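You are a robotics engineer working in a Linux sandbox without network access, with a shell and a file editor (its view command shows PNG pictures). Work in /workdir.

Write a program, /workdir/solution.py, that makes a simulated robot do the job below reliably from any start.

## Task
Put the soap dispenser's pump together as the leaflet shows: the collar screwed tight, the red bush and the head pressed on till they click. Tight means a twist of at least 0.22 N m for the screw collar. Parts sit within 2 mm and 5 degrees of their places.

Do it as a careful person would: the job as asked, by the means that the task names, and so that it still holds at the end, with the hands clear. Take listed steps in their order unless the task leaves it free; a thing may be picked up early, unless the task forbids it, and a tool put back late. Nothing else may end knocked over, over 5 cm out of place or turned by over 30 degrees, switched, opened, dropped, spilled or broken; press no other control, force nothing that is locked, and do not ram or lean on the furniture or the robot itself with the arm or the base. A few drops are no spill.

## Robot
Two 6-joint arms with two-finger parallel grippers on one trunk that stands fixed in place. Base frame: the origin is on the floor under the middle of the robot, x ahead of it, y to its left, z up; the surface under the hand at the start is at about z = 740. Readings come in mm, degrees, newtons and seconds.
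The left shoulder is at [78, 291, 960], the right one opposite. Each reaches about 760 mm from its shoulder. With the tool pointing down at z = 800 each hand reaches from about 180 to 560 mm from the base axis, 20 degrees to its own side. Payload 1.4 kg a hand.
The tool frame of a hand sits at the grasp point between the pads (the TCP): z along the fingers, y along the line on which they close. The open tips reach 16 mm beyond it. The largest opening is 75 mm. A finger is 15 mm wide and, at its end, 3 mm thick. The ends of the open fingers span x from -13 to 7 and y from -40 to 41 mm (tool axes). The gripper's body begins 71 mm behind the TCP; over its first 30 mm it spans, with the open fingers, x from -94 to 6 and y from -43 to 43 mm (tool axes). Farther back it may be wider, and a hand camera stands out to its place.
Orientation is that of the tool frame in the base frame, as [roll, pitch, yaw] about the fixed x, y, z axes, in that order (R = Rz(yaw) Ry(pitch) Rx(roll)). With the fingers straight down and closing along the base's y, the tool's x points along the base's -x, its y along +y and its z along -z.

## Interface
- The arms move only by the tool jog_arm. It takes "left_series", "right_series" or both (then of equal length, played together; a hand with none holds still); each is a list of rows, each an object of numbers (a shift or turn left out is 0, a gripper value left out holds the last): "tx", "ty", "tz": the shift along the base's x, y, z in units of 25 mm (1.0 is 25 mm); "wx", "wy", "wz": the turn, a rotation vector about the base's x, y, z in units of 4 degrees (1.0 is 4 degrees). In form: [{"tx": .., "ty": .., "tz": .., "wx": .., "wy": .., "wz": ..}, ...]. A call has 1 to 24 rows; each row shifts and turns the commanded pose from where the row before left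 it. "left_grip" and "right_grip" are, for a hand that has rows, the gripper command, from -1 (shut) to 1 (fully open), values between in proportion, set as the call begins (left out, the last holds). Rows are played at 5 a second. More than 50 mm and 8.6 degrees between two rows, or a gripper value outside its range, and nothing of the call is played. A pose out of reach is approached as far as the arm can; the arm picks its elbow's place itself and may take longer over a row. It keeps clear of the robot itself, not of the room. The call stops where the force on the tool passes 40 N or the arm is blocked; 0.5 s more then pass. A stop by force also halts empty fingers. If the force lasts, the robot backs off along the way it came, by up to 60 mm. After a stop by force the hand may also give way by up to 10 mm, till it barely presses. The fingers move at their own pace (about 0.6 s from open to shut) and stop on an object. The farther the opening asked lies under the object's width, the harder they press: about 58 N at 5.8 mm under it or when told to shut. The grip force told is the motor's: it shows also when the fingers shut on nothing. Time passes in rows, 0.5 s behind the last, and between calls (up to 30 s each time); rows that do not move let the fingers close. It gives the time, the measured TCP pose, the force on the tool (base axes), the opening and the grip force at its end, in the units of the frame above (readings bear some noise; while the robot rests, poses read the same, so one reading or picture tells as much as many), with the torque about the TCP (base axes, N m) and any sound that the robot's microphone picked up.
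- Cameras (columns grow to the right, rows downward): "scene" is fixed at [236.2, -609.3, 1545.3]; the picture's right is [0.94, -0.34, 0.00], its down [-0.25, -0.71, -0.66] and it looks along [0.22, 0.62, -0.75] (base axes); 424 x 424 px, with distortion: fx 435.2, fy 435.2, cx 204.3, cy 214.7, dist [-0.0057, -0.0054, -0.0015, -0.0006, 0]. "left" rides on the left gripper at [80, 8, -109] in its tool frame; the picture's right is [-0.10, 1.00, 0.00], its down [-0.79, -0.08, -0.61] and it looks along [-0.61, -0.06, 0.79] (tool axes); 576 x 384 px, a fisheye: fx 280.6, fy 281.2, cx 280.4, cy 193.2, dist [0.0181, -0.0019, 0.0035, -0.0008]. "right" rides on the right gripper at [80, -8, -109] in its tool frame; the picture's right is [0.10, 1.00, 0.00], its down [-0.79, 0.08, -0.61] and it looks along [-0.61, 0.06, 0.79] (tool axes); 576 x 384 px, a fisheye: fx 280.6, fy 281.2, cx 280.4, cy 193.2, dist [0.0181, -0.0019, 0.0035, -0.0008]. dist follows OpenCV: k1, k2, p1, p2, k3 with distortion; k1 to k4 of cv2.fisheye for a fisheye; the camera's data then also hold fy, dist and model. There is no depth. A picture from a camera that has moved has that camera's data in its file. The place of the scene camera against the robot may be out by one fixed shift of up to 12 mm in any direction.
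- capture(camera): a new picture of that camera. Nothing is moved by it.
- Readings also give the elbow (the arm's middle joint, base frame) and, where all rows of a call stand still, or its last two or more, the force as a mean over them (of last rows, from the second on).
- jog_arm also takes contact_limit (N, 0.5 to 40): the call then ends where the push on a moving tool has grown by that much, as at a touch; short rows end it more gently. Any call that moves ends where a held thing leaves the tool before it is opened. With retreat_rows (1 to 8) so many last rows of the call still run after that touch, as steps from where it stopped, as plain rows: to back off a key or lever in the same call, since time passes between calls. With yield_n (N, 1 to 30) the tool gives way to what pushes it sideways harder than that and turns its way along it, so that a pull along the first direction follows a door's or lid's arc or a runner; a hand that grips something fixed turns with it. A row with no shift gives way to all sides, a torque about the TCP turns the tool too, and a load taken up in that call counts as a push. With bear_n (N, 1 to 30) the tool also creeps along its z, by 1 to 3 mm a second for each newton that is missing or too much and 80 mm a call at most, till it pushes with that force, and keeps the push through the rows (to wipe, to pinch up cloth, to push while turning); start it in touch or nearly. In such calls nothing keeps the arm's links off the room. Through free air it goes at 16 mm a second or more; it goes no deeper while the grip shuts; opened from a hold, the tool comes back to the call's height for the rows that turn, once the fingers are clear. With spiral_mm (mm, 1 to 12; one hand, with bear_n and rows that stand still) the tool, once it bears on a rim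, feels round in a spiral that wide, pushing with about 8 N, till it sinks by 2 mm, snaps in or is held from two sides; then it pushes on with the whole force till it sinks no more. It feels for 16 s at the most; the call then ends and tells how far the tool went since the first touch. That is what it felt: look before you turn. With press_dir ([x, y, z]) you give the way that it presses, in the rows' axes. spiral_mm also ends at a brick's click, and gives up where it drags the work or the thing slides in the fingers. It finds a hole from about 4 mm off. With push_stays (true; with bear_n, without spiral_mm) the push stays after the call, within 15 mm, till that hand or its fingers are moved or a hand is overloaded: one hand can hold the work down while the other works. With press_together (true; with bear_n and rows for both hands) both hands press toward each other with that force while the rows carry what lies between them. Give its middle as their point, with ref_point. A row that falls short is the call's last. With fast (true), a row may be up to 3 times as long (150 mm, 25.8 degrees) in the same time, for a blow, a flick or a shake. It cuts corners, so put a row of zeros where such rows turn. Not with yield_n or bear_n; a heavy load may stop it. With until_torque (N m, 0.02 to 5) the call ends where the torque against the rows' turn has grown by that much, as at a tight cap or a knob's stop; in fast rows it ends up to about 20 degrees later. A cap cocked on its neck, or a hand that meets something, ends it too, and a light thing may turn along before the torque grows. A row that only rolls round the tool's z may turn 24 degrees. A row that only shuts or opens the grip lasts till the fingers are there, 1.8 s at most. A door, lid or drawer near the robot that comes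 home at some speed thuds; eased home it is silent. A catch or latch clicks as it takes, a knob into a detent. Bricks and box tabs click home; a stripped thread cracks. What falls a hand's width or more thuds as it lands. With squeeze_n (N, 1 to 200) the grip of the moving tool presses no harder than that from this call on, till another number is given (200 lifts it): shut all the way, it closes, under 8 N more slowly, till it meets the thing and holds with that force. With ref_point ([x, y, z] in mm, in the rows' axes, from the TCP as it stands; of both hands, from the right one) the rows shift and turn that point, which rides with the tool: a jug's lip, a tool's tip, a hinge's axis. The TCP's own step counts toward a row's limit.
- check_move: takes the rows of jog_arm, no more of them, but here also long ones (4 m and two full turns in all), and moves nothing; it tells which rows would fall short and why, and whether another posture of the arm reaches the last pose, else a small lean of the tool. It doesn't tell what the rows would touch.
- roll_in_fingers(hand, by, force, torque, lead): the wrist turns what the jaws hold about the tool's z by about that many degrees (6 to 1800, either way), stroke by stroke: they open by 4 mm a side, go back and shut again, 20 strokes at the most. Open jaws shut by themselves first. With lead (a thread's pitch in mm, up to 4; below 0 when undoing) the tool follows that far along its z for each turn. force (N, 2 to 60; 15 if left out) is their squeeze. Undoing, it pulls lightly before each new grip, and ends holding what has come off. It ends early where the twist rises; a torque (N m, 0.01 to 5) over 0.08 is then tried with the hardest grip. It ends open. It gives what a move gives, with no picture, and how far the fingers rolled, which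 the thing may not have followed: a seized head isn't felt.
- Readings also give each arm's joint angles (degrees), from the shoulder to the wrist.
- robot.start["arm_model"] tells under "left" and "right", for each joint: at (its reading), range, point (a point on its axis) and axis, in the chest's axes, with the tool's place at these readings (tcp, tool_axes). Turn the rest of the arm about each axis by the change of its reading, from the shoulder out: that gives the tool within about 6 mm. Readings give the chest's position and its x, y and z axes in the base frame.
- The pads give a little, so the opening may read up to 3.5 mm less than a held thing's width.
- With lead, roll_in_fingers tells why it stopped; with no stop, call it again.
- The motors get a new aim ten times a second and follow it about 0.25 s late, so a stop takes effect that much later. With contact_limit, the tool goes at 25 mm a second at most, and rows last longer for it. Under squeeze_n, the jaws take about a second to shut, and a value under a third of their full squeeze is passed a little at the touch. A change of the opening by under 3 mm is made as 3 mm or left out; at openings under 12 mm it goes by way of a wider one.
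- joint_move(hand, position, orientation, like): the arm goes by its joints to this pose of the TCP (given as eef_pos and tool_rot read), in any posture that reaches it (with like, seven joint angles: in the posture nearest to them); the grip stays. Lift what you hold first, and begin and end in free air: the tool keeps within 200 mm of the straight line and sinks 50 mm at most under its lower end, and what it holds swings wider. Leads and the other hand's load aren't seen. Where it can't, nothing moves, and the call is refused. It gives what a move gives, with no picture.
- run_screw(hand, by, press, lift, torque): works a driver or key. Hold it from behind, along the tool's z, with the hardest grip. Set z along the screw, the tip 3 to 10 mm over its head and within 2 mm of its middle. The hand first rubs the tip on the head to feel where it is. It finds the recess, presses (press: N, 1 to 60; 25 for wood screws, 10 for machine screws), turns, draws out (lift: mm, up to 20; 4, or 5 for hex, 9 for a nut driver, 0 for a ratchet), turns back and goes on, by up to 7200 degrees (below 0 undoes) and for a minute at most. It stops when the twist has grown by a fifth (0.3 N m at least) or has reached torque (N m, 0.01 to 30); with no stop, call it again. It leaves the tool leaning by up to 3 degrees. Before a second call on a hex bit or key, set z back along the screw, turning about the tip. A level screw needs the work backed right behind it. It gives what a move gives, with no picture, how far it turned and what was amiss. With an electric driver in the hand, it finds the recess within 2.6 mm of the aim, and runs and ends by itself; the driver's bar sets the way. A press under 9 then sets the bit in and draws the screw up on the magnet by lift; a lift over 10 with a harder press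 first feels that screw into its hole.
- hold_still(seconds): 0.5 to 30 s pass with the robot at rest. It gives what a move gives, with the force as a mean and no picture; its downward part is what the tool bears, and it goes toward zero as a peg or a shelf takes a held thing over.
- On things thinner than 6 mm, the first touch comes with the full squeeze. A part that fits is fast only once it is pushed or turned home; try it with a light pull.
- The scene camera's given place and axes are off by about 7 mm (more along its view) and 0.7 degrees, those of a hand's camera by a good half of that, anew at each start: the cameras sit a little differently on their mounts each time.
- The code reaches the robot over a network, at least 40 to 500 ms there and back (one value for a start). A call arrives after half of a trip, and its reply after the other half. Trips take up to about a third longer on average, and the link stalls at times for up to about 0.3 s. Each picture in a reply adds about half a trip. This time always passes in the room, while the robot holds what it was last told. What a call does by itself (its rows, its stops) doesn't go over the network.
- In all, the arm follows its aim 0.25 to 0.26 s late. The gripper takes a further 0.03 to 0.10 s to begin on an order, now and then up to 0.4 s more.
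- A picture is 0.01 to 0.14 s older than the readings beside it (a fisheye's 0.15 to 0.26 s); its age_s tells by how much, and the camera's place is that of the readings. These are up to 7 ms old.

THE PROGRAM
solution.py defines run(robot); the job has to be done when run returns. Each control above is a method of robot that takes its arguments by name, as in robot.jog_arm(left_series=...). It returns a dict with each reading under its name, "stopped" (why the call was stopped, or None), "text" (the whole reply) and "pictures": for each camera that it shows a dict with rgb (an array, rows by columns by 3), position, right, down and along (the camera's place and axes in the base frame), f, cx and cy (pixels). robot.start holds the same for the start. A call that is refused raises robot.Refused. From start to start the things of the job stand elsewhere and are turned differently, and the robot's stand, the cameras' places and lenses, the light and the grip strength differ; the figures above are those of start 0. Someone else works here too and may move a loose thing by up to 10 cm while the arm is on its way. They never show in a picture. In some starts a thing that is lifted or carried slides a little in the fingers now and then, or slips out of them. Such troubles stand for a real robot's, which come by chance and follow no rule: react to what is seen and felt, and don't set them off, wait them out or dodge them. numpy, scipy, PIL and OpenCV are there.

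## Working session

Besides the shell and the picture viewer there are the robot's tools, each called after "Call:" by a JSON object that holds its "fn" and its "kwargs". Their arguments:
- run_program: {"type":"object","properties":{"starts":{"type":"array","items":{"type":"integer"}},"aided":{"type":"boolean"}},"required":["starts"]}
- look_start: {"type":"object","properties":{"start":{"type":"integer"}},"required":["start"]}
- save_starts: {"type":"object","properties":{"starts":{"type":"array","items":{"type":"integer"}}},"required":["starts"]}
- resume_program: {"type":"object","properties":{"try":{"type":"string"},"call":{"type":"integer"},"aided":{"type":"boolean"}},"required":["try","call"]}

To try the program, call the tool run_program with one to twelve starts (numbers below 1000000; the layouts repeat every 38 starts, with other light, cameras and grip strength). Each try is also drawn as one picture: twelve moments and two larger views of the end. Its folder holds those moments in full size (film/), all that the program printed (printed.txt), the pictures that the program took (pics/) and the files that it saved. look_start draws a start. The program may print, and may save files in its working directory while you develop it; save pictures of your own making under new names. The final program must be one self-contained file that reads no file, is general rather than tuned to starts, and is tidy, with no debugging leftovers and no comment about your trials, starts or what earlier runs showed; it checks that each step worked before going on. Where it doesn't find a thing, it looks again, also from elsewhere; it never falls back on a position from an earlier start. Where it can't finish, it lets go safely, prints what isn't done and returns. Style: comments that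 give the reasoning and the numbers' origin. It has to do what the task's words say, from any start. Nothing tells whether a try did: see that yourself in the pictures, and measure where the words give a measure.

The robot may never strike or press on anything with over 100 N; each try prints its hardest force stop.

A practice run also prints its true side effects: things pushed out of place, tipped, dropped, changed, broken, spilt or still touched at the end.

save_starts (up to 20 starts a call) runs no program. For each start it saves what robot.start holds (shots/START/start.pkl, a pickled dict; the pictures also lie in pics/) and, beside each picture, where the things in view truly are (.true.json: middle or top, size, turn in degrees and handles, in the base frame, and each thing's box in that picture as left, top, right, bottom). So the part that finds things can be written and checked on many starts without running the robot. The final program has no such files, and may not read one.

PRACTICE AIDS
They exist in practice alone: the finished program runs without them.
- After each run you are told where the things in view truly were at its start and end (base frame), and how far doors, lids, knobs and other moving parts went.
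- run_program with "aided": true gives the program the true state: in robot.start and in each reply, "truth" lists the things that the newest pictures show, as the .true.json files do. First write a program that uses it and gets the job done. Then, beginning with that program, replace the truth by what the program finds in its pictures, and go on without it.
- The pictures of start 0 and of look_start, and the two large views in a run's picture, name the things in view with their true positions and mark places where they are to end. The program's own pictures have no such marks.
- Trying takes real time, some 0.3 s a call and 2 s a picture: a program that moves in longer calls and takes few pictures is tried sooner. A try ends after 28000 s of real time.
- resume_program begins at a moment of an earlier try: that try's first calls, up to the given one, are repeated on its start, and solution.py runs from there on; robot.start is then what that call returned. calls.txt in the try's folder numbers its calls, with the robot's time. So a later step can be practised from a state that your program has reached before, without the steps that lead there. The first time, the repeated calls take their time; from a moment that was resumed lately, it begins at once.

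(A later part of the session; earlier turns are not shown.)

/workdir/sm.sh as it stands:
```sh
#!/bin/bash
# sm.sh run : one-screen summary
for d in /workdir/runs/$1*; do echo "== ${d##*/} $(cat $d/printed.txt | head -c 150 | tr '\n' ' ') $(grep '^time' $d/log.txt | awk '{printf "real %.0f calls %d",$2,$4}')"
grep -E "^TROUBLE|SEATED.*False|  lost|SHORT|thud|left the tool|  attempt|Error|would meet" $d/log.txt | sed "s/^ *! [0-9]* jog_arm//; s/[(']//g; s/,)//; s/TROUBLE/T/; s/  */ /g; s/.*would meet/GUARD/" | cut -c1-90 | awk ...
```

```bash
cd /workdir; cat src/j_hands.py
```

```text
# ======================================================================================
# Taking a thing up, passing it from hand to hand, and setting it down.
# ======================================================================================

# How a thing is held to be put in: the height on it that the fingertips come down to, its width
# there, and the squeeze in N.  The rubber ring would go oval, so it is taken by its wall.
HOLDS = {'bottle': (127, 32, 40), 'ring': (6.3, 7, 12), 'barrel': (65, 31.5, 12),
         'tube': (64.5, 16, 12), 'ball': (2, 12, 8), 'spring': (22, 17, 12),
         'piston': (52, 9, 20), 'bush': (7.5, 21, 30), 'collar': (8, 41, 20), 'head': (13, 32, 30)}
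WALL = 12.5         # from the ring's axis to the middle of the fingers
ACROSS = (3, 33)    # height and width for taking the ring from outside, which only serves to shift it
# What lies on its side or upside down is first taken from its foot, so that the top stays free for
# the other hand: the heights that the fingertips may come up to, and the width there.
SPARES = {'bottle': [(75, 60)], 'ring': [(5.2, 25.8)], 'barrel': [(45, 21.6), (20, 21.6)], 'tube': [(45, 6)],
          'spring': [(17, 17)], 'piston': [(36, 9)], 'bush': [(10, 21), (5, 16)], 'collar': [(10, 41)],
          'head': [(10, 16)], 'ball': []}
HOVER = 35.0
PITCHES = np.arange(-63, 64, 3)     # of a hand that sets a thing down
STEEPEST = 56       # the most that the fingers may lean from a part's axis while it is put in

Grip = collections.namedtuple('Grip', 'cost arm T width opening')


class Hemmed(Trouble):
    def __init__(self, name):
        super().__init__('no hand can get at the ' + name)
        self.name = name


def hand_on(floor, heading, pitch, aside=0):
    """The tool's pose, in a part's frame, with the lowest corner of the fingertips at `floor`.
    The corner is set off from the part's axis so that the axis crosses the pads."""
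    R = hand_turn(heading, pitch)
    corner, sign = ((7, 0, 15.1), -1) if pitch >= 0 else ((-6, 0, 15.1), 1)
    off = sign * np.interp(abs(pitch), (0, 45, 90), (6, 0, -4))
    return pose(turn(heading * EZ) @ (off, aside, floor) - R @ corner, R)


def by_wall(name, width):
    return name == 'ring' and width < 10


def grips_on(name, floor, width, pitches, heading):
    """Tool poses all round a part, and a cost for how far each one's pitch is from the handiest."""
    options = np.array([(heading + h, pitch, aside) for h in range(0, 360, 15) for pitch in pitches
                        for aside in ((WALL, -WALL) if by_wall(name, width) else (0,))])
    return np.array([hand_on(floor, *option) for option in options]), np.abs(np.abs(options[:, 1] - 5) - 10) / 15


def backed(T, distance):
    """Tool poses drawn back along the fingers."""
    return T @ pose(-distance * EZ)


def hand_balls(side, opening, T):
    balls = arm_balls(side, opening)[6]
    return np.einsum('nij,mj->nmi', T[:, :3, :3], balls[:, :3]) + T[:, None, :3, 3], balls[:, 3]


def openings_for(name, grips, width):
    """Openings to come in with, widest first, each with the grips in which the fingers then pass the
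    part's own flanges and spout, and close on nothing else."""
    def passes(opening, back):
        return ball_clearance(*hand_balls('left', opening, backed(grips, back)), [(SHAPES[name], np.eye(4))]) > 0.2

    closes = by_wall(name, width) or passes(width + 3, 0)
    return [(width + play, closes & np.all([passes(width + play, back) for back in (0, 6, 14)], 0))
            for play in (14, 8, 4.5)]


def strain(q):
    """A cost that grows as the wrist leaves its middle and the joints near their ends."""
    margin = np.minimum(q - RANGES[:, 0], RANGES[:, 1] - q).min(-1)
    return np.nan_to_num(np.abs(q[..., 4]) / 20 + np.abs(q[..., 5]) / 60 + np.maximum(12 - margin, 0) / 3, nan=np.inf)


def rise_for(name):
    """How far a thing must rise to come free: the tube's stem is 60 mm deep in its holder."""
    return {'tube': 72, 'bottle': 45}.get(name, HOVER)


def delivery(arm, name, grips):
    """The strain of holding a part over the bottle in each of the grips, turned as suits the arm best.
    The bottle's top is so high that a hand with its fingers straight down may not get there."""
    if name == 'bottle':
        return np.zeros(len(grips))
    tools = np.array([pose(arm.belief.at('bottle')[:3, 3], turn(h * EZ)) for h in range(0, 360, 15)])[:, None] @ grips
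    heights = SEATS[name].free, SEATS[name].above + 5
    return np.max([strain(arm.motors_for(shifted(tools, up * EZ))) for up in heights], 0).min(0)


def rate_grips(arms, name, grips, costs, width, deliver=False, clear=0.3):
    """Those of the grips with which a hand can get at a thing and lift it, `clear` mm from all else.
    The best comes first."""
    T, rated = arms[0].belief.at(name), []
    openings = openings_for(name, grips, width)
    for arm in arms:
        stages = [backed(T @ grips, back) for back in (0, 6, 18, HOVER)]
        stages += [shifted(T @ grips, up * EZ) for up in (15, rise_for(name))]
        q = np.array([arm.motors_for(stage) for stage in stages])
        cost = costs + strain(q).max(0) + norm(T[:2, 3] - SHOULDERS[arm.side][:2]) / 200
        cost += 0.5 * delivery(arm, name, grips) if deliver else 0
        # The camera should see the thing on the way in, and a grip that has just failed is shunned.
        eyes = (stages[1] @ MOUNTS[arm.side])[:, :3, 3]
        cost += 3 * hidden(eyes, carry(T, middle_of(name)), standing(arm.belief, [name]))
        for span, facing in arm.missed:
            cost += 2 * (span == width) + 5 * (angle(stages[0][:, :3, 0], facing) < 30)
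        for k, (opening, passes) in enumerate(openings):
            some = np.flatnonzero(passes & np.isfinite(cost))
            room = np.array([clearance(arm, stage[some], opening, [name], mind_other=False) for stage in q])
            tight = np.maximum(6 - room[1:].min(0), 0) + 2 * np.maximum(1.5 - room[0], 0)
            rated += [Grip(cost[i] + 1.5 * k + more + 10 * (least < 0), arm, grips[i], width, opening)
                      for i, more, least in zip(some, tight, room.min(0)) if least > clear]
    return sorted(rated, key=lambda grip: grip.cost)


def uphill(arms, name):
    """The heading, in a thing's own frame, of its upper side: the fingers come from there if it lies."""
    return np.degrees(np.arctan2(*arms[0].belief.at(name)[2, 1::-1]))


def grips_from_foot(arms, name, top, width, clear=0.3):
    """Rated grips that come from the thing's foot, with the fingertips up to the height `top`."""
    grips, _ = grips_on(name, -top, width, range(-90, 91, 5 if name == 'ring' else 10), -uphill(arms, name))
    return rate_grips(arms, name, pose(R=turn(180 * EX)) @ grips, np.zeros(len(grips)), width, clear=clear)


def tilts_by_pitch(axis):
    """How far a thing, with its axis given in the tool's frame, leans at each of the PITCHES."""
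    return angle(np.array([hand_turn(0, pitch) @ axis for pitch in PITCHES]), EZ)


def makeshifts(arms, name):
    """Grips from all sides that only serve to shift a thing.  The fingers may brush its neighbours
    by 2 mm, which the wrist yields to with half a newton."""
    floor, width = ACROSS if name == 'ring' else HOLDS[name][:2]
    grips, costs = grips_on(name, floor, width, range(-90, 91, 10), uphill(arms, name))
    rated = rate_grips(arms, name, grips, costs, width, clear=-2)
    for top in (floor + 8, floor + 13):
        rated += grips_from_foot(arms, name, top, width, -2)
    if name == 'head':
        # Its spout may lie across the way.  From the spout's end to its back it is 57 mm long.
        grips = np.array([hand_on(12, 90 * way, pitch, -12.6 * way) for way in (1, -1)
                          for pitch in range(-35, STEEPEST, 3)])
        rated += rate_grips(arms, name, grips, np.zeros(len(grips)), 57, clear=-2)
    return rated


def choose_grip(arms, name):
    """A grip in which the thing can be put in; or else one from which the other hand can take it;
    or else one in which it can be set down in a better place, and as upright as may be."""
    floor, width, _ = HOLDS[name]
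    grips, costs = grips_on(name, floor, width, range(-35, STEEPEST, 10), uphill(arms, name))
    direct = rate_grips(arms, name, grips, costs, width, deliver=True)
    if direct and direct[0].cost < 15:
        return direct[0]
    spares = [grip for top, span in SPARES[name] for grip in grips_from_foot(arms, name, top, span)]
    rated, tried = [(grip.cost, grip) for grip in direct[:1]], []
    for grip in sorted(spares, key=lambda grip: grip.cost):
        if len(tried) == 25 or len(rated) >= 8:
            break
        if all(angle(grip.T[:3, 2], T[:3, 2]) > 8 or arm is not grip.arm for arm, T in tried):
            tried.append((grip.arm, grip.T))
            rated += [(grip.cost + 5 + taken.cost, grip) for taken, _ in meetings(grip.arm, name, grip.T, grip.width)]
    if not rated:
        others = makeshifts(arms, name) + spares
        rated = [(grip.cost + tilts_by_pitch(grip.T[2, :3]).min() / 4, grip) for grip in others]
    if not rated:
        raise Hemmed(name)
    return min(rated, key=lambda pair: pair[0])[1]


def clasp(name, grip):
    """The shut fingers leave a thing as it was, but for bringing it to their middle.  The ring's
    wall is pinched where it is soft, and the ring tips by up to 13 degrees."""
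    arm, belief, soft = grip.arm, grip.arm.belief, by_wall(name, grip.width)
    held = inverse(arm.tool) @ belief.at(name)
    belief.attach(name, arm.side, finger_noise(held, *((1, 2, 1.5, 8, 4, 5) if soft else (0.3, 4, 0.3, 5, 1.5, 5))))
    arm.load, arm.width, arm.last_seen = name, grip.width, None
    arm.missed, arm.other.missed = [], []
    if not soft:
        middle = belief.own(name) @ pose(carry(inverse(held), 11 * EZ) * EZ)
        across, off = middle.T[1, :3], middle.T[1, 3] - inverse(grip.T)[1, 3]
        H = np.array([np.r_[across, 0, 0, 0] / 0.15, np.r_[0, 0, 0, np.cross(EZ, across)] / 1.0])
        belief.learn(middle, H.T @ H, -H.T @ (off / 0.15, np.degrees(across[2]) / 1.0))


def grasp(name, grip):
    """Comes in along the fingers, looking on the way, and shuts them on the thing."""
    arm, belief = grip.arm, grip.arm.belief
    log('grasp', name, arm.side, 'cost %.1f' % grip.cost, 'opening', grip.opening, 'pitch %.0f' % angle(-grip.T[:3, 2], EZ))
    planned = belief.at(name)
    arm.missed.append((grip.width, (planned @ grip.T)[:3, 0]))
    ready_fingers(arm, grip.opening)
    travel(arm, arm.motors_for(backed(planned @ grip.T, HOVER)))
    for back in (14, 0):
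        found = look(arm, [name] + landmarks(belief, name))[name]
        if found is False or norm(gap(planned, belief.at(name))[:3]) > 12:
            raise Trouble('the %s is not where it was' % name)
        arm.line(backed(belief.at(name) @ grip.T, back))
    look(arm, [name])
    arm.settle(belief.at(name) @ grip.T, 13 * EZ, across=1.0, along=0.7, tilt=2.5, axis=belief.at(name)[:3, 2])
    log('   at grip', gap(arm.tool, belief.at(name) @ grip.T))
    arm.fingers(0, HOLDS[name][2])
    log('   shut', arm.opening, arm.reply[arm.side + '_grasp_force'])
    # The pads give, so the opening reads up to 3.5 mm less than the width; the ring gives far more.
    if not (-20 if name == 'ring' and not by_wall(name, grip.width) else -4) < arm.opening - grip.width < 2.5:
        arm.fingers(grip.opening)
        raise Trouble('the fingers did not close on the ' + name)
    clasp(name, grip)


def sees_load(arm):
    return look(arm, [arm.load])[arm.load]


def take_hold(arms, name):
    """Shuts a hand on a thing.  Returns its arm."""
    grip = choose_grip(arms, name)
    arm = grip.arm
    make_way(arm, arm.motors_for(np.array([backed(arm.belief.at(name) @ grip.T, back) for back in (0, HOVER)])))
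    grasp(name, grip)
    return arm


def pick(arms, name):
    arm = take_hold(arms, name)
    arm.line(shifted(arm.tool, rise_for(name) * EZ))
    return arm


def fingertips(arm):
    """The height on the load that the fingers come down to."""
    corners = [(x, y * (arm.opening / 2 + 1), 15.1) for x in (7, -6) for y in (1, -1)]
    return carry(inverse(arm.belief.values[arm.load]), corners)[:, 2].min()


def held_well(arm):
    """Whether the load can be put in as it is held."""
    floor, width, _ = HOLDS[arm.load]
    lean = angle(-arm.belief.values[arm.load][:3, 2], EZ)
    log('   in hand', arm.load, 'lean %.0f tips %.1f opening %.1f' % (lean, fingertips(arm), arm.opening), arm.belief.values[arm.load][:3, 3])
    fits = lean < STEEPEST + 6 and fingertips(arm) > max(floor - 5, 3.2) and arm.opening < width + 3
    reaches = np.isfinite(delivery(arm, arm.load, inverse(arm.belief.values[arm.load])[None])[0])
    return (fits or arm.load == 'ball') and reaches


def meetings(giver, name, given, width):
    """Ways for the other hand to take a part that the giver holds with its tool at `given` in the
    part's frame: a list of (the taker's Grip, the giver's posture), empty if there is none."""
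    taker, (floor, taken_width, _) = giver.other, HOLDS[name]
    # The ring would twist in either pinch as the other one shuts.
    if name == 'ring':
        return []
    grips, costs = grips_on(name, floor, taken_width, (0, 15, 30), np.degrees(np.arctan2(*given[1::-1, 1])))
    costs += 0.5 * delivery(taker, name, grips)

    def hand_gaps(own, other):
        centres, radii = hand_balls(taker.side, own[0], backed(grips, own[1]))
        theirs, sizes = hand_balls(giver.side, other[0], backed(given[None], other[1]))
        return ((cdist(centres.reshape(-1, 3), theirs[0]) - sizes).min(1).reshape(len(grips), -1) - radii).min(1)

    # How the two hands clear each other depends on the grips alone: as the taker comes in and
    # shuts, and as the giver opens and leaves.
    shut = np.min([hand_gaps((taken_width, 0), other) for other in ((width, 0), (width + 7, 0), (width + 7, 15))], 0)
    options = []
    for k, (opening, passes) in enumerate(openings_for(name, grips, taken_width)):
        gaps = np.min([shut] + [hand_gaps((opening, back), (width, 0)) for back in (0, 12, HOVER)], 0)
        options += [Grip(costs[i] + k + 2 * max(5 - gaps[i], 0), taker, grips[i], taken_width, opening)
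                    for i in np.flatnonzero(passes & (gaps > 1) & np.isfinite(costs))]
    options = sorted(options, key=lambda grip: grip.cost)[:16]
    if not options:
        return []

    # Where they meet is drawn by lot from the space in front of the robot, low places preferred.
    lot = np.random.default_rng(0)
    parts = np.tile(np.eye(4), (12000, 1, 1))
    parts[:, :3, :3] = Rotation.random(len(parts), lot).as_matrix()
    parts[:, :3, 3] = lot.uniform((300, -130, 850), (520, 130, 1020), (len(parts), 3))
    q = np.array([giver.motors_for(backed(parts @ given, back)) for back in (0, HOVER)])
    own = strain(q).max(0) + (parts[:, 2, 3] - 850) / 100
    some = np.argsort(own)[:min(800, np.isfinite(own).sum())]
    theirs = np.array([[taker.motors_for(backed(parts[some] @ grip.T, back)) for grip in options]
                       for back in (0, HOVER)])
    cost = own[some] + strain(theirs).max(0) + [[grip.cost] for grip in options]
    for k, i in zip(*np.unravel_index(np.argsort(cost, None)[:min(300, np.isfinite(cost).sum())], cost.shape)):
        grip, postures = options[k], q[:, some[i]]
        room = min(clearance(arm, stages, OPEN, [name], mind_other=False).min()
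                   for arm, stages in ((giver, postures), (taker, theirs[:, k, i])))
        if room > 20 and apart(taker, theirs[:, k, i], grip.opening, postures[:1], width).min() > 1:
            return [(grip._replace(cost=cost[k, i]), postures[0])]
    return []


def hand_over(giver):
    """Passes the load to the other hand, which takes it the right way round.  Returns whether
    there was a way to."""
    name = giver.load
    ways = meetings(giver, name, inverse(giver.belief.values[name]), giver.width)
    if not ways:
        return False
    grip, posture = ways[0]
    make_way(giver, posture[None])
    travel(giver, posture, 25)
    sees_load(giver)
    grasp(name, grip)
    giver.load = None
    giver.fingers(giver.width + 7)
    giver.line(backed(giver.tool, HOVER))
    travel(giver, HOME[giver.side])
    return True


def upright_at(arm, R, point):
    """The tool's pose nearest to the rotation R that holds the load upright with its foot at a point."""
    held = arm.belief.values[arm.load]
    R = swing(R @ held[:3, 2], EZ) @ R
    return pose(point - R @ held[:3, 3], R)


def choose_heading(arm, point, rise, skip=()):
    """The hand's best rotation for holding its load upright at a point and `rise` above it."""
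    first = upright_at(arm, arm.tool[:3, :3], point)[:3, :3]
    tools = np.array([upright_at(arm, turn(h * EZ) @ first, point) for h in range(0, 360, 6)])
    q = np.array([arm.motors_for(shifted(tools, up * EZ)) for up in (0, rise)])
    room = np.min([clearance(arm, stage, skip=skip, mind_other=False) for stage in q], 0)
    cost = np.where(room > 3, strain(q).max(0) + np.maximum(12 - room, 0) / 3, np.inf)
    if not np.isfinite(cost.min()):
        raise Trouble('the %s arm cannot bring the %s there' % (arm.side, arm.load))
    return tools[cost.argmin(), :3, :3]


def release(arm, frame, noise, rise=HOVER):
    arm.belief.attach(arm.load, frame, noise)
    play, arm.load = 7 if by_wall(arm.load, arm.width) else 9, None
    arm.relax()
    arm.fingers(arm.width + play)
    # Fingers that are stopped on their way open would lift what they press on.
    if arm.opening < arm.width + play - 3:
        arm.fingers(arm.opening - 0.5)
    arm.line(shifted(arm.tool, rise * EZ))


def landing(arm, R, spot):
    """The tool's lowest pose with the rotation R and the load over a spot; and how far the load has
    to drop from there, if the hand's body would touch the table first."""
    name = arm.load
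    T = pose(R=R) @ arm.belief.values[name]
    centres, radii = hand_balls(arm.side, arm.width + 9, pose(R=R)[None])
    load, hand = carry(T, lowest(name, T))[2], (centres[..., 2] - 1.5 * radii).min()
    return pose(np.r_[spot - carry(T, middle_of(name))[:2], TABLE - min(load, hand)], R), max(load - hand, 0)


def choose_landing(arm, spot):
    """The hand's rotation for setting its load down: so that it stands, or else lies flat.  The
    collar is so squat that it drops back onto its foot from 45 degrees, and the ring from 76."""
    name, axis = arm.load, arm.belief.values[arm.load][:3, 2]
    tilts, turns = tilts_by_pitch(axis), [hand_turn(0, pitch) for pitch in PITCHES]
    firsts = [landing(arm, swing(R @ axis, EZ) @ R if tilt < 8 else R, spot) for R, tilt in zip(turns, tilts)]
    falls = {'ring': tilts / 4 + 60 * (tilts > 76), 'collar': np.minimum(tilts / 4, 13 + np.abs(tilts - 90)),
             'ball': 0}.get(name, np.minimum(tilts, 13 + np.abs(tilts - 90)))
    for k in np.argsort(falls + np.array([drop for _, drop in firsts]) + np.abs(PITCHES - 15) / 20):
        first = shifted(firsts[k][0], -np.r_[spot, 0])
        tools = np.array([pose(np.r_[spot, 0], turn(h * EZ)) @ first for h in range(0, 360, 10)])
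        q = np.array([arm.motors_for(shifted(tools, up * EZ)) for up in (0, HOVER)])
        room = np.min([clearance(arm, stage, arm.width + 9, mind_other=False) for stage in q], 0)
        cost = np.where(room > 0.5, strain(q).max(0) + np.maximum(8 - room, 0) / 3, np.inf)
        if np.isfinite(cost.min()):
            log('   landing', PITCHES[k], 'tilt %.0f drop %.0f' % (tilts[k], firsts[k][1]))
            return tools[cost.argmin(), :3, :3]
    raise Trouble('the %s arm cannot set the %s down' % (arm.side, name))


def set_down(arm, spot):
    """Puts the load on the table and lets go."""
    belief, name = arm.belief, arm.load
    # The first picture over the spot may show that the load hangs otherwise than was thought.
    for _ in range(2):
        R = choose_landing(arm, spot)
        above = arm.motors_for(shifted(landing(arm, R, spot)[0], HOVER * EZ))
        make_way(arm, above[None])
        travel(arm, above, 25)
        look(arm, [name] + landmarks(belief))
    goal = landing(arm, R, spot)[0]
    arm.line(shifted(goal, 6 * EZ))
    arm.settle(shifted(goal, 4 * EZ), belief.values[name][:3, 3], across=5, along=2, tilt=1.2)
    arm.line(shifted(goal, -4 * EZ), 3, free=False)
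    log('   down', belief.at(name)[:3, 3], 'tilt %.0f' % angle(belief.at(name)[:3, 2], EZ), arm.force)
    release(arm, 'room', spread(3, 3, 2, 2, 2, 2))
```

```bash
cd /workdir; cat src/g_room.py; grep -l "left the tool" runs/*/log.txt | while read f; do echo -n "$f: "; grep -B400 -m1 "left the tool" $f | grep "^grasp" | tail -1 | cut -c1-40 | tr '\n' ' '; grep -m1 "left the tool" $f | cut -c1-14; done
```

```text
# ======================================================================================
# Keeping clear: the arms as balls, against the things as the belief has them.
# ======================================================================================

STAND = [box('grey', (-200, 165), (-380, 380), (0, 905), 200)] + [
    cup('grey', 75, 0, 895, 1020, (x, y, 0)) for x, y, _ in SHOULDERS.values()]
FAR = 40.0          # clearances are told up to this
LOT = np.random.default_rng(0)


def finger_balls(opening):
    """Balls (x, y, z, radius) that fill the two fingers, in the tool's frame."""
    balls = []
    for z in (14.5, 12, 9, 5, 0, -6, -13, -22, -33, -46):
        radius = np.interp(z, (-58, -13, 16), (11, 3.1, 1.3))
        near, far = np.interp(z, (-58, 16), (9.5, 7)) - radius, np.interp(z, (-58, 16), (-68, -5.5)) + radius
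        y = opening / 2 + radius + np.interp(z, (-58, 16), (2, 0))
        for x in np.linspace(near, far, int((near - far) / max(2 * radius, 4)) + 2):
            balls += [(x, y, z, radius), (x, -y, z, radius)]
    return np.array(balls)


def arm_balls(side, opening):
    """Balls round an arm, by link.  The hand has the fingers, their roots, the plate that these run on,
    the motor and the camera on its bracket.  The balls are a little larger than what they stand for."""
    roots = [(x, y, -63, 13.5) for x in np.linspace(-84, -1, 7) for y in (opening / 2 + 15, -opening / 2 - 15)]
    plate = [(x, y, -85, 19) for x in np.linspace(-79, -9, 4) for y in np.linspace(-29, 29, 4)]
    motor = [(-44, 0, -115, 38), (-44, 0, -145, 40)]
    camera = [(x, MOUNTS[side][1, 3], z, radius)
              for x, z, radius in ((84, -113, 26), (55, -128, 12), (30, -130, 12), (5, -130, 12))]
    return {1: np.array([(0, 0, z, 50) for z in (180, 220)]),
            2: np.array([(0, 0, 10, 54), (-38, 0, 40, 78), (-42, 0, 90, 50), (-33, 0, 130, 42), (-23, 0, 170, 40),
                         (-10, 0, 210, 42), (0, 0, 252, 48)]),
            4: np.array([(0, 0, 0, 44), (-38, 0, 0, 38), (-72, 0, 0, 38)]),
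            6: np.vstack([finger_balls(opening), roots, plate, motor, camera])}


def load_balls(name):
    """Balls round a carried thing, in its own frame."""
    balls = []
    for solid in SHAPES[name]:
        if isinstance(solid, Round):
            ends = min(solid.radius / 2, (solid.high - solid.low) / 2)
            heights = np.linspace(solid.low + ends, solid.high - ends, int((solid.high - solid.low) / 10) + 2)
            balls += [(0, 0, z, solid.radius) for z in heights]
        else:
            balls += [(*corner, 3) for corner in solid.corners]
    return np.array(balls)


def placed_balls(arm, q, opening, with_load, as_read=False):
    """Centres (posture, ball, xyz) and radii of an arm's balls for a stack of postures: where they
    truly are, or where the robot takes them to be."""
    frames, sets = pose(SHOULDERS[arm.side]) @ links(q) if as_read else arm.frames(q), arm_balls(arm.side, opening)
    if with_load and arm.load:
        balls = load_balls(arm.load)
        sets[6] = np.vstack([sets[6], np.c_[carry(arm.belief.values[arm.load], balls[:, :3]), balls[:, 3]]])
    centres = [np.einsum('nij,mj->nmi', frames[:, k, :3, :3], balls[:, :3]) + frames[:, k, None, :3, 3]
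               for k, balls in sets.items()]
    return np.concatenate(centres, 1), np.concatenate([balls[:, 3] for balls in sets.values()])


def ball_clearance(centres, radii, bodies):
    """The least distance, for each row of balls, to the bodies [(solids, pose)]."""
    out = np.full(centres.shape[:2], FAR)
    radii = np.broadcast_to(radii, out.shape)
    for solids, T in bodies:
        back = inverse(T)
        for solid in solids:
            near = norm(centres - carry(T, solid.middle)) < solid.extent + radii + FAR
            if near.any():
                out[near] = np.minimum(out[near], solid.distance(carry(back, centres[near])) - radii[near])
    return out.min(1)


def standing(belief, skip=()):
    """The things that aren't in a hand, as (solids, pose)."""
    return [(SHAPES[name], belief.at(name)) for name in SHAPES if {None, *SIDES, *skip}.isdisjoint(belief.chain(name))]


def clearance(arm, q, opening=None, skip=(), with_load=False, mind_other=True):
    """How far the arm stays from everything, in each of a stack of postures (-FAR if NaN)."""
    out, real = np.full(len(q), -FAR), ~np.isnan(q).any(1)
    opening = arm.opening if opening is None else opening
    if real.any():
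        centres, radii = placed_balls(arm, q[real], opening, with_load)
        least = np.minimum((centres[..., 2] - radii).min(1) - TABLE,
                           ball_clearance(centres, radii, standing(arm.belief, skip) + [(STAND, np.eye(4))]))
        other = apart(arm, q[real], opening, arm.other.q[None], None, with_load) if mind_other else FAR
        out[real] = np.minimum(least, other)
    return out


def apart(arm, q, opening, others, other_opening=None, with_load=False):
    """How far the arm, in each of the postures q, stays from the other arm in all the postures
    `others`; without an opening given, the other one is as it is, load and all.  The robot stops
    an arm that by its own readings would meet the other behind the hand, so that counts too."""
    def placed(as_read):
        return (placed_balls(arm, q, opening, with_load, as_read),
                placed_balls(arm.other, others, other_opening or arm.other.opening, not other_opening, as_read))

    def least(ours, theirs, mine=None, yours=None):
        gaps = cdist(ours[0][:, :mine].reshape(-1, 3), theirs[0][:, :yours].reshape(-1, 3))
        gaps -= np.tile(theirs[1][:yours], len(others))
        return (gaps.min(1).reshape(len(q), -1) - ours[1][:mine]).min(1)

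    read, behind = placed(True), sum(len(balls) for link, balls in arm_balls(arm.side, OPEN).items() if link < 6)
    guarded = np.minimum(least(*read, mine=behind), least(*read, yours=behind))
    return np.minimum(least(*placed(False)), guarded - arm.shy - arm.other.shy)


def route(arm, goal, room=14.0):
    """Postures that take the arm and its load to the posture `goal`, `room` mm clear of everything
    (less close to either end, if it begins or ends in a tight place).  None if there is no way."""
    # The sag under the bottle's weight is known to some 8 mm only.
    ends, room = np.array([arm.q, goal]), room + 10 * (arm.load == 'bottle')
    tight, tools = clearance(arm, ends, with_load=True), arm.frames(ends)[:, 6]

    def clear(q):
        away = norm(arm.frames(q)[:, 6, None, :3, 3] - tools[:, :3, 3])
        return clearance(arm, q, with_load=True) >= np.minimum(room, (tight - 1.5 + 0.1 * away).min(1))

    def free(a, b):
        q = a + (b - a) * np.linspace(0, 1, int(np.abs(b - a).max() / 1.2) + 2)[:, None]
        return clear(np.vstack([q[1:3], q[::7], q[-3:]])).all() and clear(q).all()

    if tight[1] < 0:
        return None
    if free(*ends):
        return [goal]
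    # Stops on the way: drawn up or back from either end, and scattered round the ends and home.
    # The shortest way over them is tried, and a leg that proves blocked is struck out.
    drawn = np.array([shifted(T, d * way) for T in tools for d in (20, 50, 90, 140)
                      for way in (EZ, -T[:3, 2], unit(EZ - T[:3, 2]))])
    raised = [q + (0, -lift, fold, lift - fold, 0, 0) for q in ends
              for lift, fold in ((10, 0), (20, 0), (25, 20), (40, 30))]
    scattered = LOT.normal([*ends, HOME[arm.side]], (20, 12, 15, 20, 20, 20), (40, 3, 6))
    stops = np.clip(np.vstack([arm.motors_for(drawn), raised, HOME[arm.side], *scattered]), *RANGES.T)
    stops = np.vstack([ends, stops[clear(stops)]])
    legs, tried = cdist(*[stops * (1, 1, 0.8, 0.5, 0.4, 0.15)] * 2) ** 1.2 + 8, set()
    while len(tried) < 400:
        before = dijkstra(legs, indices=1, return_predecessors=True)[1]
        way = [0]
        while before[way[-1]] >= 0:
            way.append(before[way[-1]])
        if way[-1] != 1:
            return None
        for a, b in zip(way, way[1:]):
            if (a, b) not in tried:
                tried.add((a, b))
                if not free(stops[a], stops[b]):
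                    legs[a, b] = legs[b, a] = np.inf
                    break
        else:
            return list(stops[way[1:]])
    return None


def bearing(arm, point):
    """The direction of a point from an arm's shoulder."""
    x, y, _ = point - SHOULDERS[arm.side]
    return np.degrees(np.arctan2(y, x))


def hand_turn(heading, pitch):
    """The hand with its fingers down, then swung forward by `pitch`, seen to face `heading`."""
    return turn(heading * EZ) @ turn(-pitch * EY) @ np.diag([-1.0, 1, -1])


# Where an arm waits: above its own side of the table, clear of the middle.
HOME = {side: joints_for(pose((250, 40 * sign, 60), hand_turn(0, 15))) for side, sign in zip(SIDES, (1, -1))}


def travel(arm, goal, pace=35.0, opening=None):
    """Takes the arm to a posture by a free way; there the fingers go to `opening`.  If there is no
    way, the other arm goes home first; failing that, a narrower way will do."""
    if np.isnan(goal).any():
        raise Trouble('a place is out of reach of the %s arm' % arm.side)
    if norm(goal - arm.q) > 1.5:
        path = route(arm, goal)
        if path is None:
            away = route(arm.other, HOME[arm.other.side])
            if away is not None:
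                arm.other.follow(away, pace)
            path = route(arm, goal) or route(arm, goal, 7.0)
        if path is None:
            raise Trouble('no free way for the %s arm' % arm.side)
        arm.follow(path, pace)
    if opening is not None and abs(opening - arm.opening) > 2:
        arm.fingers(opening)


def ready_fingers(arm, opening):
    """Sets the opening.  The hand goes home first if the fingers would meet anything on their way."""
    if min(clearance(arm, arm.q[None], width)[0] for width in np.linspace(arm.opening, opening, 5)) < 8:
        travel(arm, HOME[arm.side])
    arm.fingers(opening)


def make_way(arm, postures):
    """Sends the other arm home if it is near where this one is going."""
    if apart(arm, postures, OPEN, arm.other.q[None], with_load=True).min() < 35:
        travel(arm.other, HOME[arm.other.side])
runs/022_start16/log.txt:    ! 36 jog_ar
runs/046_start5/log.txt: grasp ring right cost 2.5 opening 21 pit    ! 68 jog_ar
runs/049_start13/log.txt: grasp spring right cost 3.2 opening 31 p    ! 307 jog_a
runs/050_start23/log.txt: grasp bottle left cost 4.3 opening 46 pi    ! 44 jog_ar
runs/051_start28/log.txt: grasp ring right cost 2.5 opening 21 pit    ! 88 jog_ar
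runs/054_start200/log.txt: grasp collar right cost 3.3 opening 55 p    ! 793 jog_a
runs/058_start208/log.txt: grasp head left cost 4.9 opening 46 pitc    ! 930 jog_a
runs/058_start209/log.txt: grasp head left cost 7.0 opening 46 pitc    ! 831 jog_a
runs/058_start212/log.txt: grasp tube right cost 16.2 opening 30 pi    ! 483 jog_a
runs/058_start213/log.txt: grasp head right cost 20.5 opening 46 pi    ! 1250 jog_
runs/061_start258/log.txt: grasp bottle right cost 1.7 opening 46 p    ! 43 jog_ar
```

```bash
cd /workdir; cat src/f_arm.py; ls runs/061_start258/film
```

```text
# ======================================================================================
# Moving an arm.
# ======================================================================================

class Trouble(Exception):
    """A step didn't work; the text says how."""


# Friction stops each motor this far short of its aim, give or take SCATTER (degrees).
DEAD_BAND = np.array([0.19, 0.48, 0.40, 0.28, 0.31, 0.25])
SCATTER = 0.13
STIFFNESS = np.array([80, 80, 80, 10, 10, 10])      # N m a radian, from pressing on the table
OPEN = 75.0


def between(A, B, share):
    """The pose part of the way from A to B, on a straight line."""
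    return nudge(A, share * gap(A, B))


def ramp_to(a, b, pace, turning=6.5):
    """Even steps from one posture to another: `pace` mm and `turning` degrees of the tool at most."""
    tools = links(a + (b - a) * np.linspace(0, 1, 5)[:, None])[:, 6]
    steps = np.array([gap(A, B) for A, B in zip(tools, tools[1:])])
    rows = max(norm(steps[:, :3]).max() / pace, norm(steps[:, 3:]).max() / turning, np.abs(b - a).max() / 40)
    count = int(4 * rows) + 1
    return a + (b - a) * np.arange(1, count + 1)[:, None] / count


class Arm:
    """Moves are planned in the motors' angles and handed over as rows of tool steps, so that each
    joint's dead band can be made up for by itself."""

    def __init__(self, side, robot, belief):
        self.side, self.robot, self.belief = side, robot, belief
        self.other, self.grey, self.clicked = None, None, False
        self.load, self.width = None, 0     # what the fingers hold, and how wide it is there
        self.last_seen = None               # the load's last fit in this hand's camera: pose and share
        self.missed = []                    # grips since the last that held: width and the tool's x axis
        self.note(robot.start)
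        self.aim = self.q.copy()        # where the motors were last told to go
        self.shy = 0.0                  # further room that the robot has asked for between the arms

    @property
    def q(self):
        return self.belief.motors[self.side]

    @property
    def tool(self):
        return self.belief.at(self.side)

    def note(self, reply):
        """Takes the readings of a reply.  The joint angles are rounded to 0.1 degree, which is
        0.7 mm at the tool, so they are refined by the tool's and the elbow's readings."""
        side, mirror = self.side, 1 if self.side == 'right' else -1
        a = reply[side + '_joint angles']
        rough = np.array([mirror * a[0], a[1], a[3], a[4], mirror * (a[5] - 90), mirror * a[6]])
        roll, pitch, yaw = reply[side + '_tool_rot']
        read = pose(np.subtract(reply[side + '_eef_pos'], SHOULDERS[side]),
                    turn(yaw * EZ) @ turn(pitch * EY) @ turn(roll * EX))
        elbow = np.subtract(reply[side + '_elbow'], SHOULDERS[side])

        def misses(step):
            frames = links(rough + step)
            off = gap(read, frames[6])
            return np.r_[step / 0.04, off[:3] / 0.1, off[3:] / 0.04, (frames[2, :3, 3] - elbow) / 0.1]

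        self.belief.move(side, rough - np.linalg.lstsq(slopes(misses, 6), misses(np.zeros(6)), rcond=None)[0])
        self.opening = reply[side + '_grip_width']
        self.force = np.array(reply.get(side + '_mean force', reply[side + '_wrist_force']))
        self.clicked |= 'snap' in str(reply.get('heard'))
        self.reply = reply

    def motors_for(self, T):
        """The motors' angles that truly put the tool at T (or a stack); NaN where none do."""
        true = joints_for(inverse(self.belief.values[self.side + ' base']) @ T)
        q = true
        for _ in range(2):
            q = q + true - self.belief.true_joints(self.side, q)
        return np.where(((q > RANGES[:, 0]) & (q < RANGES[:, 1])).all(-1, keepdims=True), q, np.nan)

    def frames(self, q):
        return self.belief.values[self.side + ' base'] @ links(self.belief.true_joints(self.side, q))

    def play(self, aims, opening=None, **options):
        """Sends the motors through the aims, one a row.  Returns whether `until_torque` stopped it;
        any other stop is a trouble."""
        if opening is not None:
            options[self.side + '_grip'] = float(np.clip(2 * opening / OPEN - 1, -1, 1))
        aims = [q for a, b in zip([self.aim, *aims], aims) for q in ramp_to(a, b, 44, 7.5)]
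        for first in range(0, len(aims), 24):
            batch = np.array([self.aim, *aims[first:first + 24]])
            tools = links(batch)[:, 6]
            steps = [np.r_[(B - A)[:3, 3] / 25, turn_vector(B[:3, :3] @ A[:3, :3].T) / 4]
                     for A, B in zip(tools, tools[1:])]
            rows = [dict(zip(('tx', 'ty', 'tz', 'wx', 'wy', 'wz'), step.tolist())) for step in steps]
            try:
                self.note(self.robot.jog_arm(**{self.side + '_series': rows}, **options))
            except self.robot.Refused as refusal:
                raise Trouble('a move was refused: %s' % refusal)
            self.aim = batch[-1]
            # After a stop, or a row that fell short, the robot's own aim is about where the arm is.
            why = self.reply['stopped'] or 'short by' in self.reply['text'] and 'a pose was out of reach'
            if why:
                self.aim = self.q
                self.shy += 3 * ('the other arm' in self.reply['text'])
                if 'torque grew' in why:
                    return True
                raise Trouble(why.split(';')[0])
        return False

    def relax(self):
        """Stops pushing on whatever the hand touches."""
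        self.play([self.q + self.sag(self.q)] * 3)

    def make_up(self, short):
        """The robot adds up the steps to an aim of its own, which drifts from ours by some millimetres.
        That shows in what the motors fall short by."""
        self.aim = self.aim - 0.3 * np.clip(short, -0.5, 0.5)

    def strain_for(self, q, push, twist=0.0):
        """How far beyond the postures q the motors must aim to push the load straight down with
        `push` N, and to twist it clockwise with `twist` N m.  Aiming lower would not do: the
        wrist is so much softer than the arm that the hand would swerve."""
        point = carry(self.belief.values[self.load], SHAPES[self.load][0].middle) if self.load else 15 * EZ
        levers = adjoint(pose(-point)) @ joint_levers(q)
        down = -self.frames(q)[6, 2, :3]
        return np.degrees((np.degrees(push * down @ levers[:3]) / 1000 + twist * down @ levers[3:]) / STIFFNESS)

    def sag(self, q):
        """The strain that bears the load.  Only the bottle, with its 3 N, bends the arm: by up to 25 mm."""
        return self.strain_for(q, -3.0) if self.load == 'bottle' else 0.0

    def follow(self, path, pace=30.0, free=True, push=0.0, **options):
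        """Goes through motor angles, `pace` mm a row at most, leading each joint by its dead band.
        Unless it is meant to touch something, the arm has to get there."""
        aims = []
        for a, b in zip([self.q, *path], path):
            way = np.clip((b - a) / 0.1, -1, 1)
            aims += [q + self.sag(q) + way * DEAD_BAND + (push and self.strain_for(q, push))
                     for q in ramp_to(a, b, pace)]
        stopped = self.play(aims + aims[-1:], **options)
        if free:
            short = path[-1] - self.q
            missed = joint_levers(self.q) @ short
            if norm(missed[:3]) > 18 or norm(missed[3:]) > 4:
                log('SHORT', self.side, path[-1], self.q, self.other.q)
                self.relax()
                self.aim = self.q + self.sag(self.q)
                raise Trouble('the %s arm fell short of its aim' % self.side)
            self.make_up(short * (np.abs(b - a) > 0.3))
        return stopped

    def straight(self, goal, start=None):
        """Motor angles along the straight line to the tool pose `goal`."""
        start = self.tool if start is None else start
        step = gap(start, goal)
        count = int(max(norm(step[:3]) / 10, norm(step[3:]) / 5)) + 1
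        return self.motors_for(np.array([between(start, goal, k / count) for k in range(1, count + 1)]))

    def line(self, goal, pace=15.0, **options):
        path = self.straight(goal)
        if np.isnan(path).any():
            raise Trouble('a straight move leaves the reach of the arm')
        return self.follow(path, pace, **options)

    def step_joints(self, change):
        """A small move of some joints, while the others rest in the middle of their dead bands."""
        way, start = np.sign(change), self.q
        change = change + (way * SLACK + self.belief.slack[self.side]) * (way != 0)
        aim = start + change + self.sag(start) + way * DEAD_BAND
        self.play([(self.aim + aim) / 2, aim])
        self.make_up(start + change - self.q)

    def settle(self, goal, tip, across=0.4, along=1.0, tilt=1.0, axis=EZ, tries=10):
        """Brings the tool's point `tip` to where it is in the pose `goal`, within tolerances across
        and along an axis of the room.  Every joint that moves adds its scatter, so each step
        takes the few joints that promise the least error.  Returns whether it got there."""
        to_axis = swing(axis, EZ)
        for done in range(tries + 1):
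            T = self.tool
            into = to_axis @ T[:3, :3]
            weigh = np.diag(1 / np.array([across, across, along, tilt, tilt, 5 * tilt]))
            weigh = weigh @ np.kron(np.eye(2), into) @ adjoint(pose(-tip))
            miss = weigh @ gap(T, goal)
            if max(norm(miss[:2]), abs(miss[2]), norm(miss[3:])) < 1:
                return True
            if done == tries:
                return False
            levers, best = weigh @ joint_levers(self.q), (np.inf, None)
            for chosen in (np.arange(1, 64)[:, None] >> np.arange(6)) % 2 > 0:
                A, change = levers[:, chosen], np.zeros(6)
                change[chosen] = np.linalg.solve(A.T @ A + 1e-3 * np.eye(chosen.sum()), A.T @ miss)
                # Scatter counts half: an unlucky step can be taken again.
                cost = norm(miss - levers @ change) ** 2 + 0.5 * SCATTER ** 2 * np.sum(A * A)
                best = min(best, (cost, change), key=lambda option: option[0])
            self.step_joints(best[1])

    def fingers(self, opening, squeeze=None):
        options = {} if squeeze is None else {'squeeze_n': squeeze}
        self.play([self.aim] * (1 if squeeze is None else 6), opening, **options)

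    def snap(self):
        return self.robot.capture(camera=self.side)['pictures'][self.side]

    def photo(self):
        return self.develop(self.snap())

    def develop(self, picture):
        """A View that also remembers who took it, and in which posture."""
        view = View(picture, self.grey)
        view.arm, view.q = self, self.q
        view.hands = gripper(self.opening), (gripper(self.other.opening), self.other.tool)
        return view
00_0s.png
01_83s.png
02_122s.png
03_200s.png
04_317s.png
05_490s.png
06_677s.png
07_933s.png
08_1151s.png
09_1416s.png
10_1658s.png
11_1958s.png
```

```bash
cd /workdir; cat dev_hooks.py | head -120; grep -A12 "left the tool" runs/050_start23/log.txt | grep -v "^      fit\|^   look" | cut -c1-200 | head -20; ./sm.sh 050 | grep -A8 start23 | cut -c1-200
```

```text
# ---------------------------------------------------------------- development hooks
import os, pickle, time, sys
np.set_printoptions(suppress=True, linewidth=200, precision=2)
LOG = open('log.txt', 'w', buffering=1)
def log(*a): print(*a, file=LOG)
NAMES={'soap dispenser':'bottle','seal ring':'ring','pump barrel':'barrel','dip tube':'tube','valve ball':'ball','pump spring':'spring','pump piston':'piston','guide bush':'bush','screw collar':'collar','pump head':'head','leaflet':'leaflet'}
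def tname(t): return NAMES.get(t['name']) or {320:'long',256:'short'}.get(int(t['size'][0]),t['name'])
HALF=dict(bottle=71,ring=5,barrel=40,tube=35,ball=6,spring=18,piston=33.5,bush=7.5,collar=11.4,head=13,long=37,short=31,leaflet=133)
def tpose(t):
    n=tname(t); T=pose([*t['centre'][:2],t['foot_top_z'][0]],turn(t['yaw']*EZ))
    if n=='head': T=T@pose([0,13,0],turn(-90*EZ))
    if n=='leaflet': T=T@pose([0,-96,0],turn(90*EZ))
    return T
class Spy:
    def __init__(s,robot): s.robot=robot; s.start=robot.start; s.Refused=robot.Refused; s.calls=0; s.truth={}; s.pics=0; s.t0=time.time(); s.take(robot.start)
    def take(s,r):
        for t in r.get('truth') or []: s.truth[tname(t)]=t
    def __getattr__(s,n):
        def call(**k):
            if s.calls>BUDGET[0]: raise SystemError('call budget')
            r=getattr(s.robot,n)(**k); s.calls+=1; s.take(r)
            if n=='capture': s.pics+=1; s.last_pic=r['pictures'][k['camera']]
            odd=' / '.join(l for l in r['text'].split('\n') if l and not l.startswith(('left_','right_','chest','t:','truth','head pan','left joints','right joints')))
            if n!='capture' and (r.get('stopped') or odd): log('   !',s.calls,n,r.get('stopped'),'|',odd[:400])
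            return r
        return call
BUDGET=[2500]; SPY=[None]; SHOTS=[]
def picture(view,marks,tag,crop=25,size=420):
    im=(255*np.clip(view.rgb[:,:,::-1]/200,0,1)**.75).astype(np.uint8); lo=np.zeros(2,int)
    marks=[m for m in marks if len(m[0])]
    if crop is not None and marks:
        U=np.vstack([m[0] for m in marks if m[2]] or [m[0] for m in marks]); lo=np.maximum(U.min(0)-crop,0).astype(int); hi=(U.max(0)+crop).astype(int); im=im[lo[1]:hi[1],lo[0]:hi[0]]
    z=size/max(im.shape[:2]); im=cv2.resize(im,None,fx=z,fy=z,interpolation=cv2.INTER_CUBIC)
    for U,c,_ in marks:
        for u in (U-lo+.5)*z-.5: cv2.circle(im,(int(round(u[0])),int(round(u[1]))),0,c,-1)
    im=np.ascontiguousarray(im[::-1,::-1]); cv2.putText(im,tag,(2,12),cv2.FONT_HERSHEY_SIMPLEX,.42,(0,255,255),1,cv2.LINE_AA)
    os.makedirs('ov',exist_ok=True); cv2.imwrite('ov/%03d.jpg'%SPY[0].pics,im,[cv2.IMWRITE_JPEG_QUALITY,92])
_fit_thing=fit_thing; _look=look; MARKS=[]
def fit_thing(arm,view,name,noise=0.0):
    seen,f=_fit_thing(arm,view,name,noise); ok=f.count>0
    log('      fit',name+'*'*(np.ndim(noise)>0),f.count,'share %.2f surprise %.1f'%(f.share,f.surprise),gap(seen.T,f.T))
    if ok and MARKS is not None:
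        u=f.outline.project(f.T)[0]; main=name not in('long','short','leaflet','bottle')
        MARKS.extend([(u[f.found>.5],(0,255,0),main),(u[f.found<=.5],(0,0,255),main)])
    return seen,f
def look(arm,names,view=None,steady=()):
    view=view or arm.photo(); MARKS.clear(); arm.__dict__.setdefault('last_seen',None); b=arm.belief
    log('   look #%d'%SPY[0].pics,arm.side,'call',SPY[0].calls)
    r=_look(arm,names,view,steady); picture(view,MARKS,'%d %s %s'%(SPY[0].pics,arm.side,','.join(names)))
    pickle.dump(dict(grey=arm.grey,side=arm.side,names=names,camera=b.camera(arm.side).T,things={n:b.at(n) for n in SHAPES if b.chain(n)[-1]},tools={a.side:(a.tool,a.opening) for a in (arm,arm.other)},truth=dict(SPY[0].truth)),open('ov/%03d.pkl'%SPY[0].pics,'wb'))
    return r
def compare(b,names):
    for n in names:
        t=SPY[0].truth.get(n)
        if t and b.chain(n)[-1]:
            T=b.at(n); log('      %-7s belief'%n,carry(T,[13*(n=='head'),0,HALF[n]]),'tilt %.1f'%angle(T[:3,2],EZ),'sd',np.sqrt(np.diag(b.doubt(b.where(n))))[:3],'truth',t['centre'],t['tilt'],t['foot_top_z'])

_play=Arm.play; FL=open('forces.txt','w',buffering=1)
def play(self,aims,opening=None,**o):
    r=_play(self,aims,opening,**o)
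    if not r: print(self.side,*np.r_[self.aim,self.q,self.sag(self.q)+np.zeros(6),self.force,self.reply[self.side+'_moment']].round(3),file=FL)
    return r
Arm.play=play
   ! 44 jog_arm stopped in row 4 (left hand): the held thing left the tool; the commanded pose is now the measured one | head pan, tilt: [1.6, 55.4] / stopped in row 4 (left hand): the held thing left
TROUBLE () stopped in row 4 (left hand): the held thing left the tool
   ! 45 jog_arm None | head pan, tilt: [1.6, 55.4]
   ! 46 jog_arm None | head pan, tilt: [1.6, 55.4]
   lost bottle 0.0
   ! 47 jog_arm None | head pan, tilt: [1.6, 55.4]
   ! 48 jog_arm None | head pan, tilt: [1.6, 55.4]
   ! 50 jog_arm None | head pan, tilt: [1.6, 55.4]
== 050_start23 The pump is put together.  real 1319 calls 593
   1x  stopped in row 4 left hand): the held thing left the tool; the commanded pose is now the 
   1x T ) stopped in row 4 left hand): the held thing left the tool
   1x  lost bottle 0.0
   1x SEATED piston False
== 050_start9 The pump is put together.  real 1042 calls 581
   1x T tube the tube is not where it was
```

```bash
cd /workdir; cat tmp/g1.py; cat dev_run.py; grep -c "^grasp bottle" runs/05[0129]_*/log.txt runs/061*/log.txt | tr '\n' ' ' | sed 's/runs\///g; s/\/log.txt//g'
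```

```text
import sys; sys.path.insert(0,'/workdir')
import numpy as np, tools_dev, pickle, cv2, itertools, json, glob, os, time
tools_dev.load(globals()); log=print
np.set_printoptions(suppress=True,precision=2,linewidth=200)
def state(d,tag):
    ck=pickle.load(open(d+'/ck_%s.pkl'%tag,'rb')); b=Belief(SHAPES); b.__dict__.update(ck['b']); arms=[]
    for s in ck['arms']:
        a=Arm.__new__(Arm); a.__dict__.update({'missed':[],**s}); a.belief=b; arms.append(a)
    arms[0].other,arms[1].other=arms[1],arms[0]
    return b,arms,ck['truth']

import traceback, base64, zlib
def checkpoint(arms,tag):
    b=arms[0].belief
    pickle.dump(dict(b=b.__dict__,tag=tag,calls=SPY[0].calls,pics=SPY[0].pics,truth=SPY[0].truth,
        arms=[{k:v for k,v in a.__dict__.items() if k not in('robot','belief','other','reply')} for a in arms]),open('ck_%s.pkl'%tag,'wb'))
    log('CHECKPOINT',tag,'call',SPY[0].calls,'real %.0f cpu %.0f'%(time.time()-SPY[0].t0,time.process_time()))
def restore(arms):
    robot=SPY[0]; b=arms[0].belief
    d=min([pickle.loads(zlib.decompress(base64.b64decode(c))) for c in CK],key=lambda d:sum(np.abs(d['b']['motors'][s]-b.motors[s]).sum() for s in SIDES))
    robot.calls,robot.pics=d['calls'],d['pics']; robot.truth={**d['truth'],**robot.truth}; b.__dict__.update(d['b'])
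    for a,s in zip(arms,d['arms']): a.__dict__.update({'missed':[],**s})
    WAIT[0]=d['tag']
WAIT=[None]; STOP=[None]
_get_bearings,_persist,_run,_locate,_seated=get_bearings,persist,run,locate,seated
def get_bearings(arms):
    if CK: restore(arms)
    else: _get_bearings(arms); compare(arms[0].belief,list(SHAPES))
    return True
def persist(arms,step,*details):
    tag=details[0] if step is put_in else {screw:'screw',place_bottle:'bottle',get_bearings:None}[step]
    if tag and sys._getframe(1).f_code.co_name=='run':
        if WAIT[0] not in (None,tag): return
        WAIT[0]=None; checkpoint(arms,tag)
        if tag==STOP[0]: raise SystemError('stop at '+tag)
    _persist(arms,step,*details)
def locate(arms,name):
    _locate(arms,name); compare(arms[0].belief,[name])
def seated(arms,name):
    r=_seated(arms,name); log('SEATED',name,r); compare(arms[0].belief,[name,'bottle']); return r
def run(robot):
    SPY[0]=Spy(robot)
    try: _run(SPY[0])
    except Exception: log(traceback.format_exc()); print('FAILED',traceback.format_exc()[-160:])
    log('time',time.time()-SPY[0].t0,'calls',SPY[0].calls,'cpu',time.process_time())

def attempt(step,*details):
    try: step(*details)
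    except Trouble as trouble: log('   attempt',step.__name__,trouble)
050_start12:1 050_start13:1 050_start15:1 050_start17:1 050_start18:1 050_start20:1 050_start23:2 050_start9:1 051_start12:1 051_start24:1 051_start26:1 051_start27:1 051_start28:1 051_start29:1 051_start30:1 051_start31:1 052_start108:1 052_start109:1 052_start110:1 052_start111:0 052_start112:1 052_start113:1 052_start130:1 052_start131:1 059_start228:1 059_start229:1 059_start230:1 059_start231:1 059_start232:1 059_start233:1 059_start234:1 059_start235:1 061_start236:1 061_start237:1 061_start254:1 061_start255:1 061_start256:1 061_start257:1 061_start258:1 061_start259:1 
```

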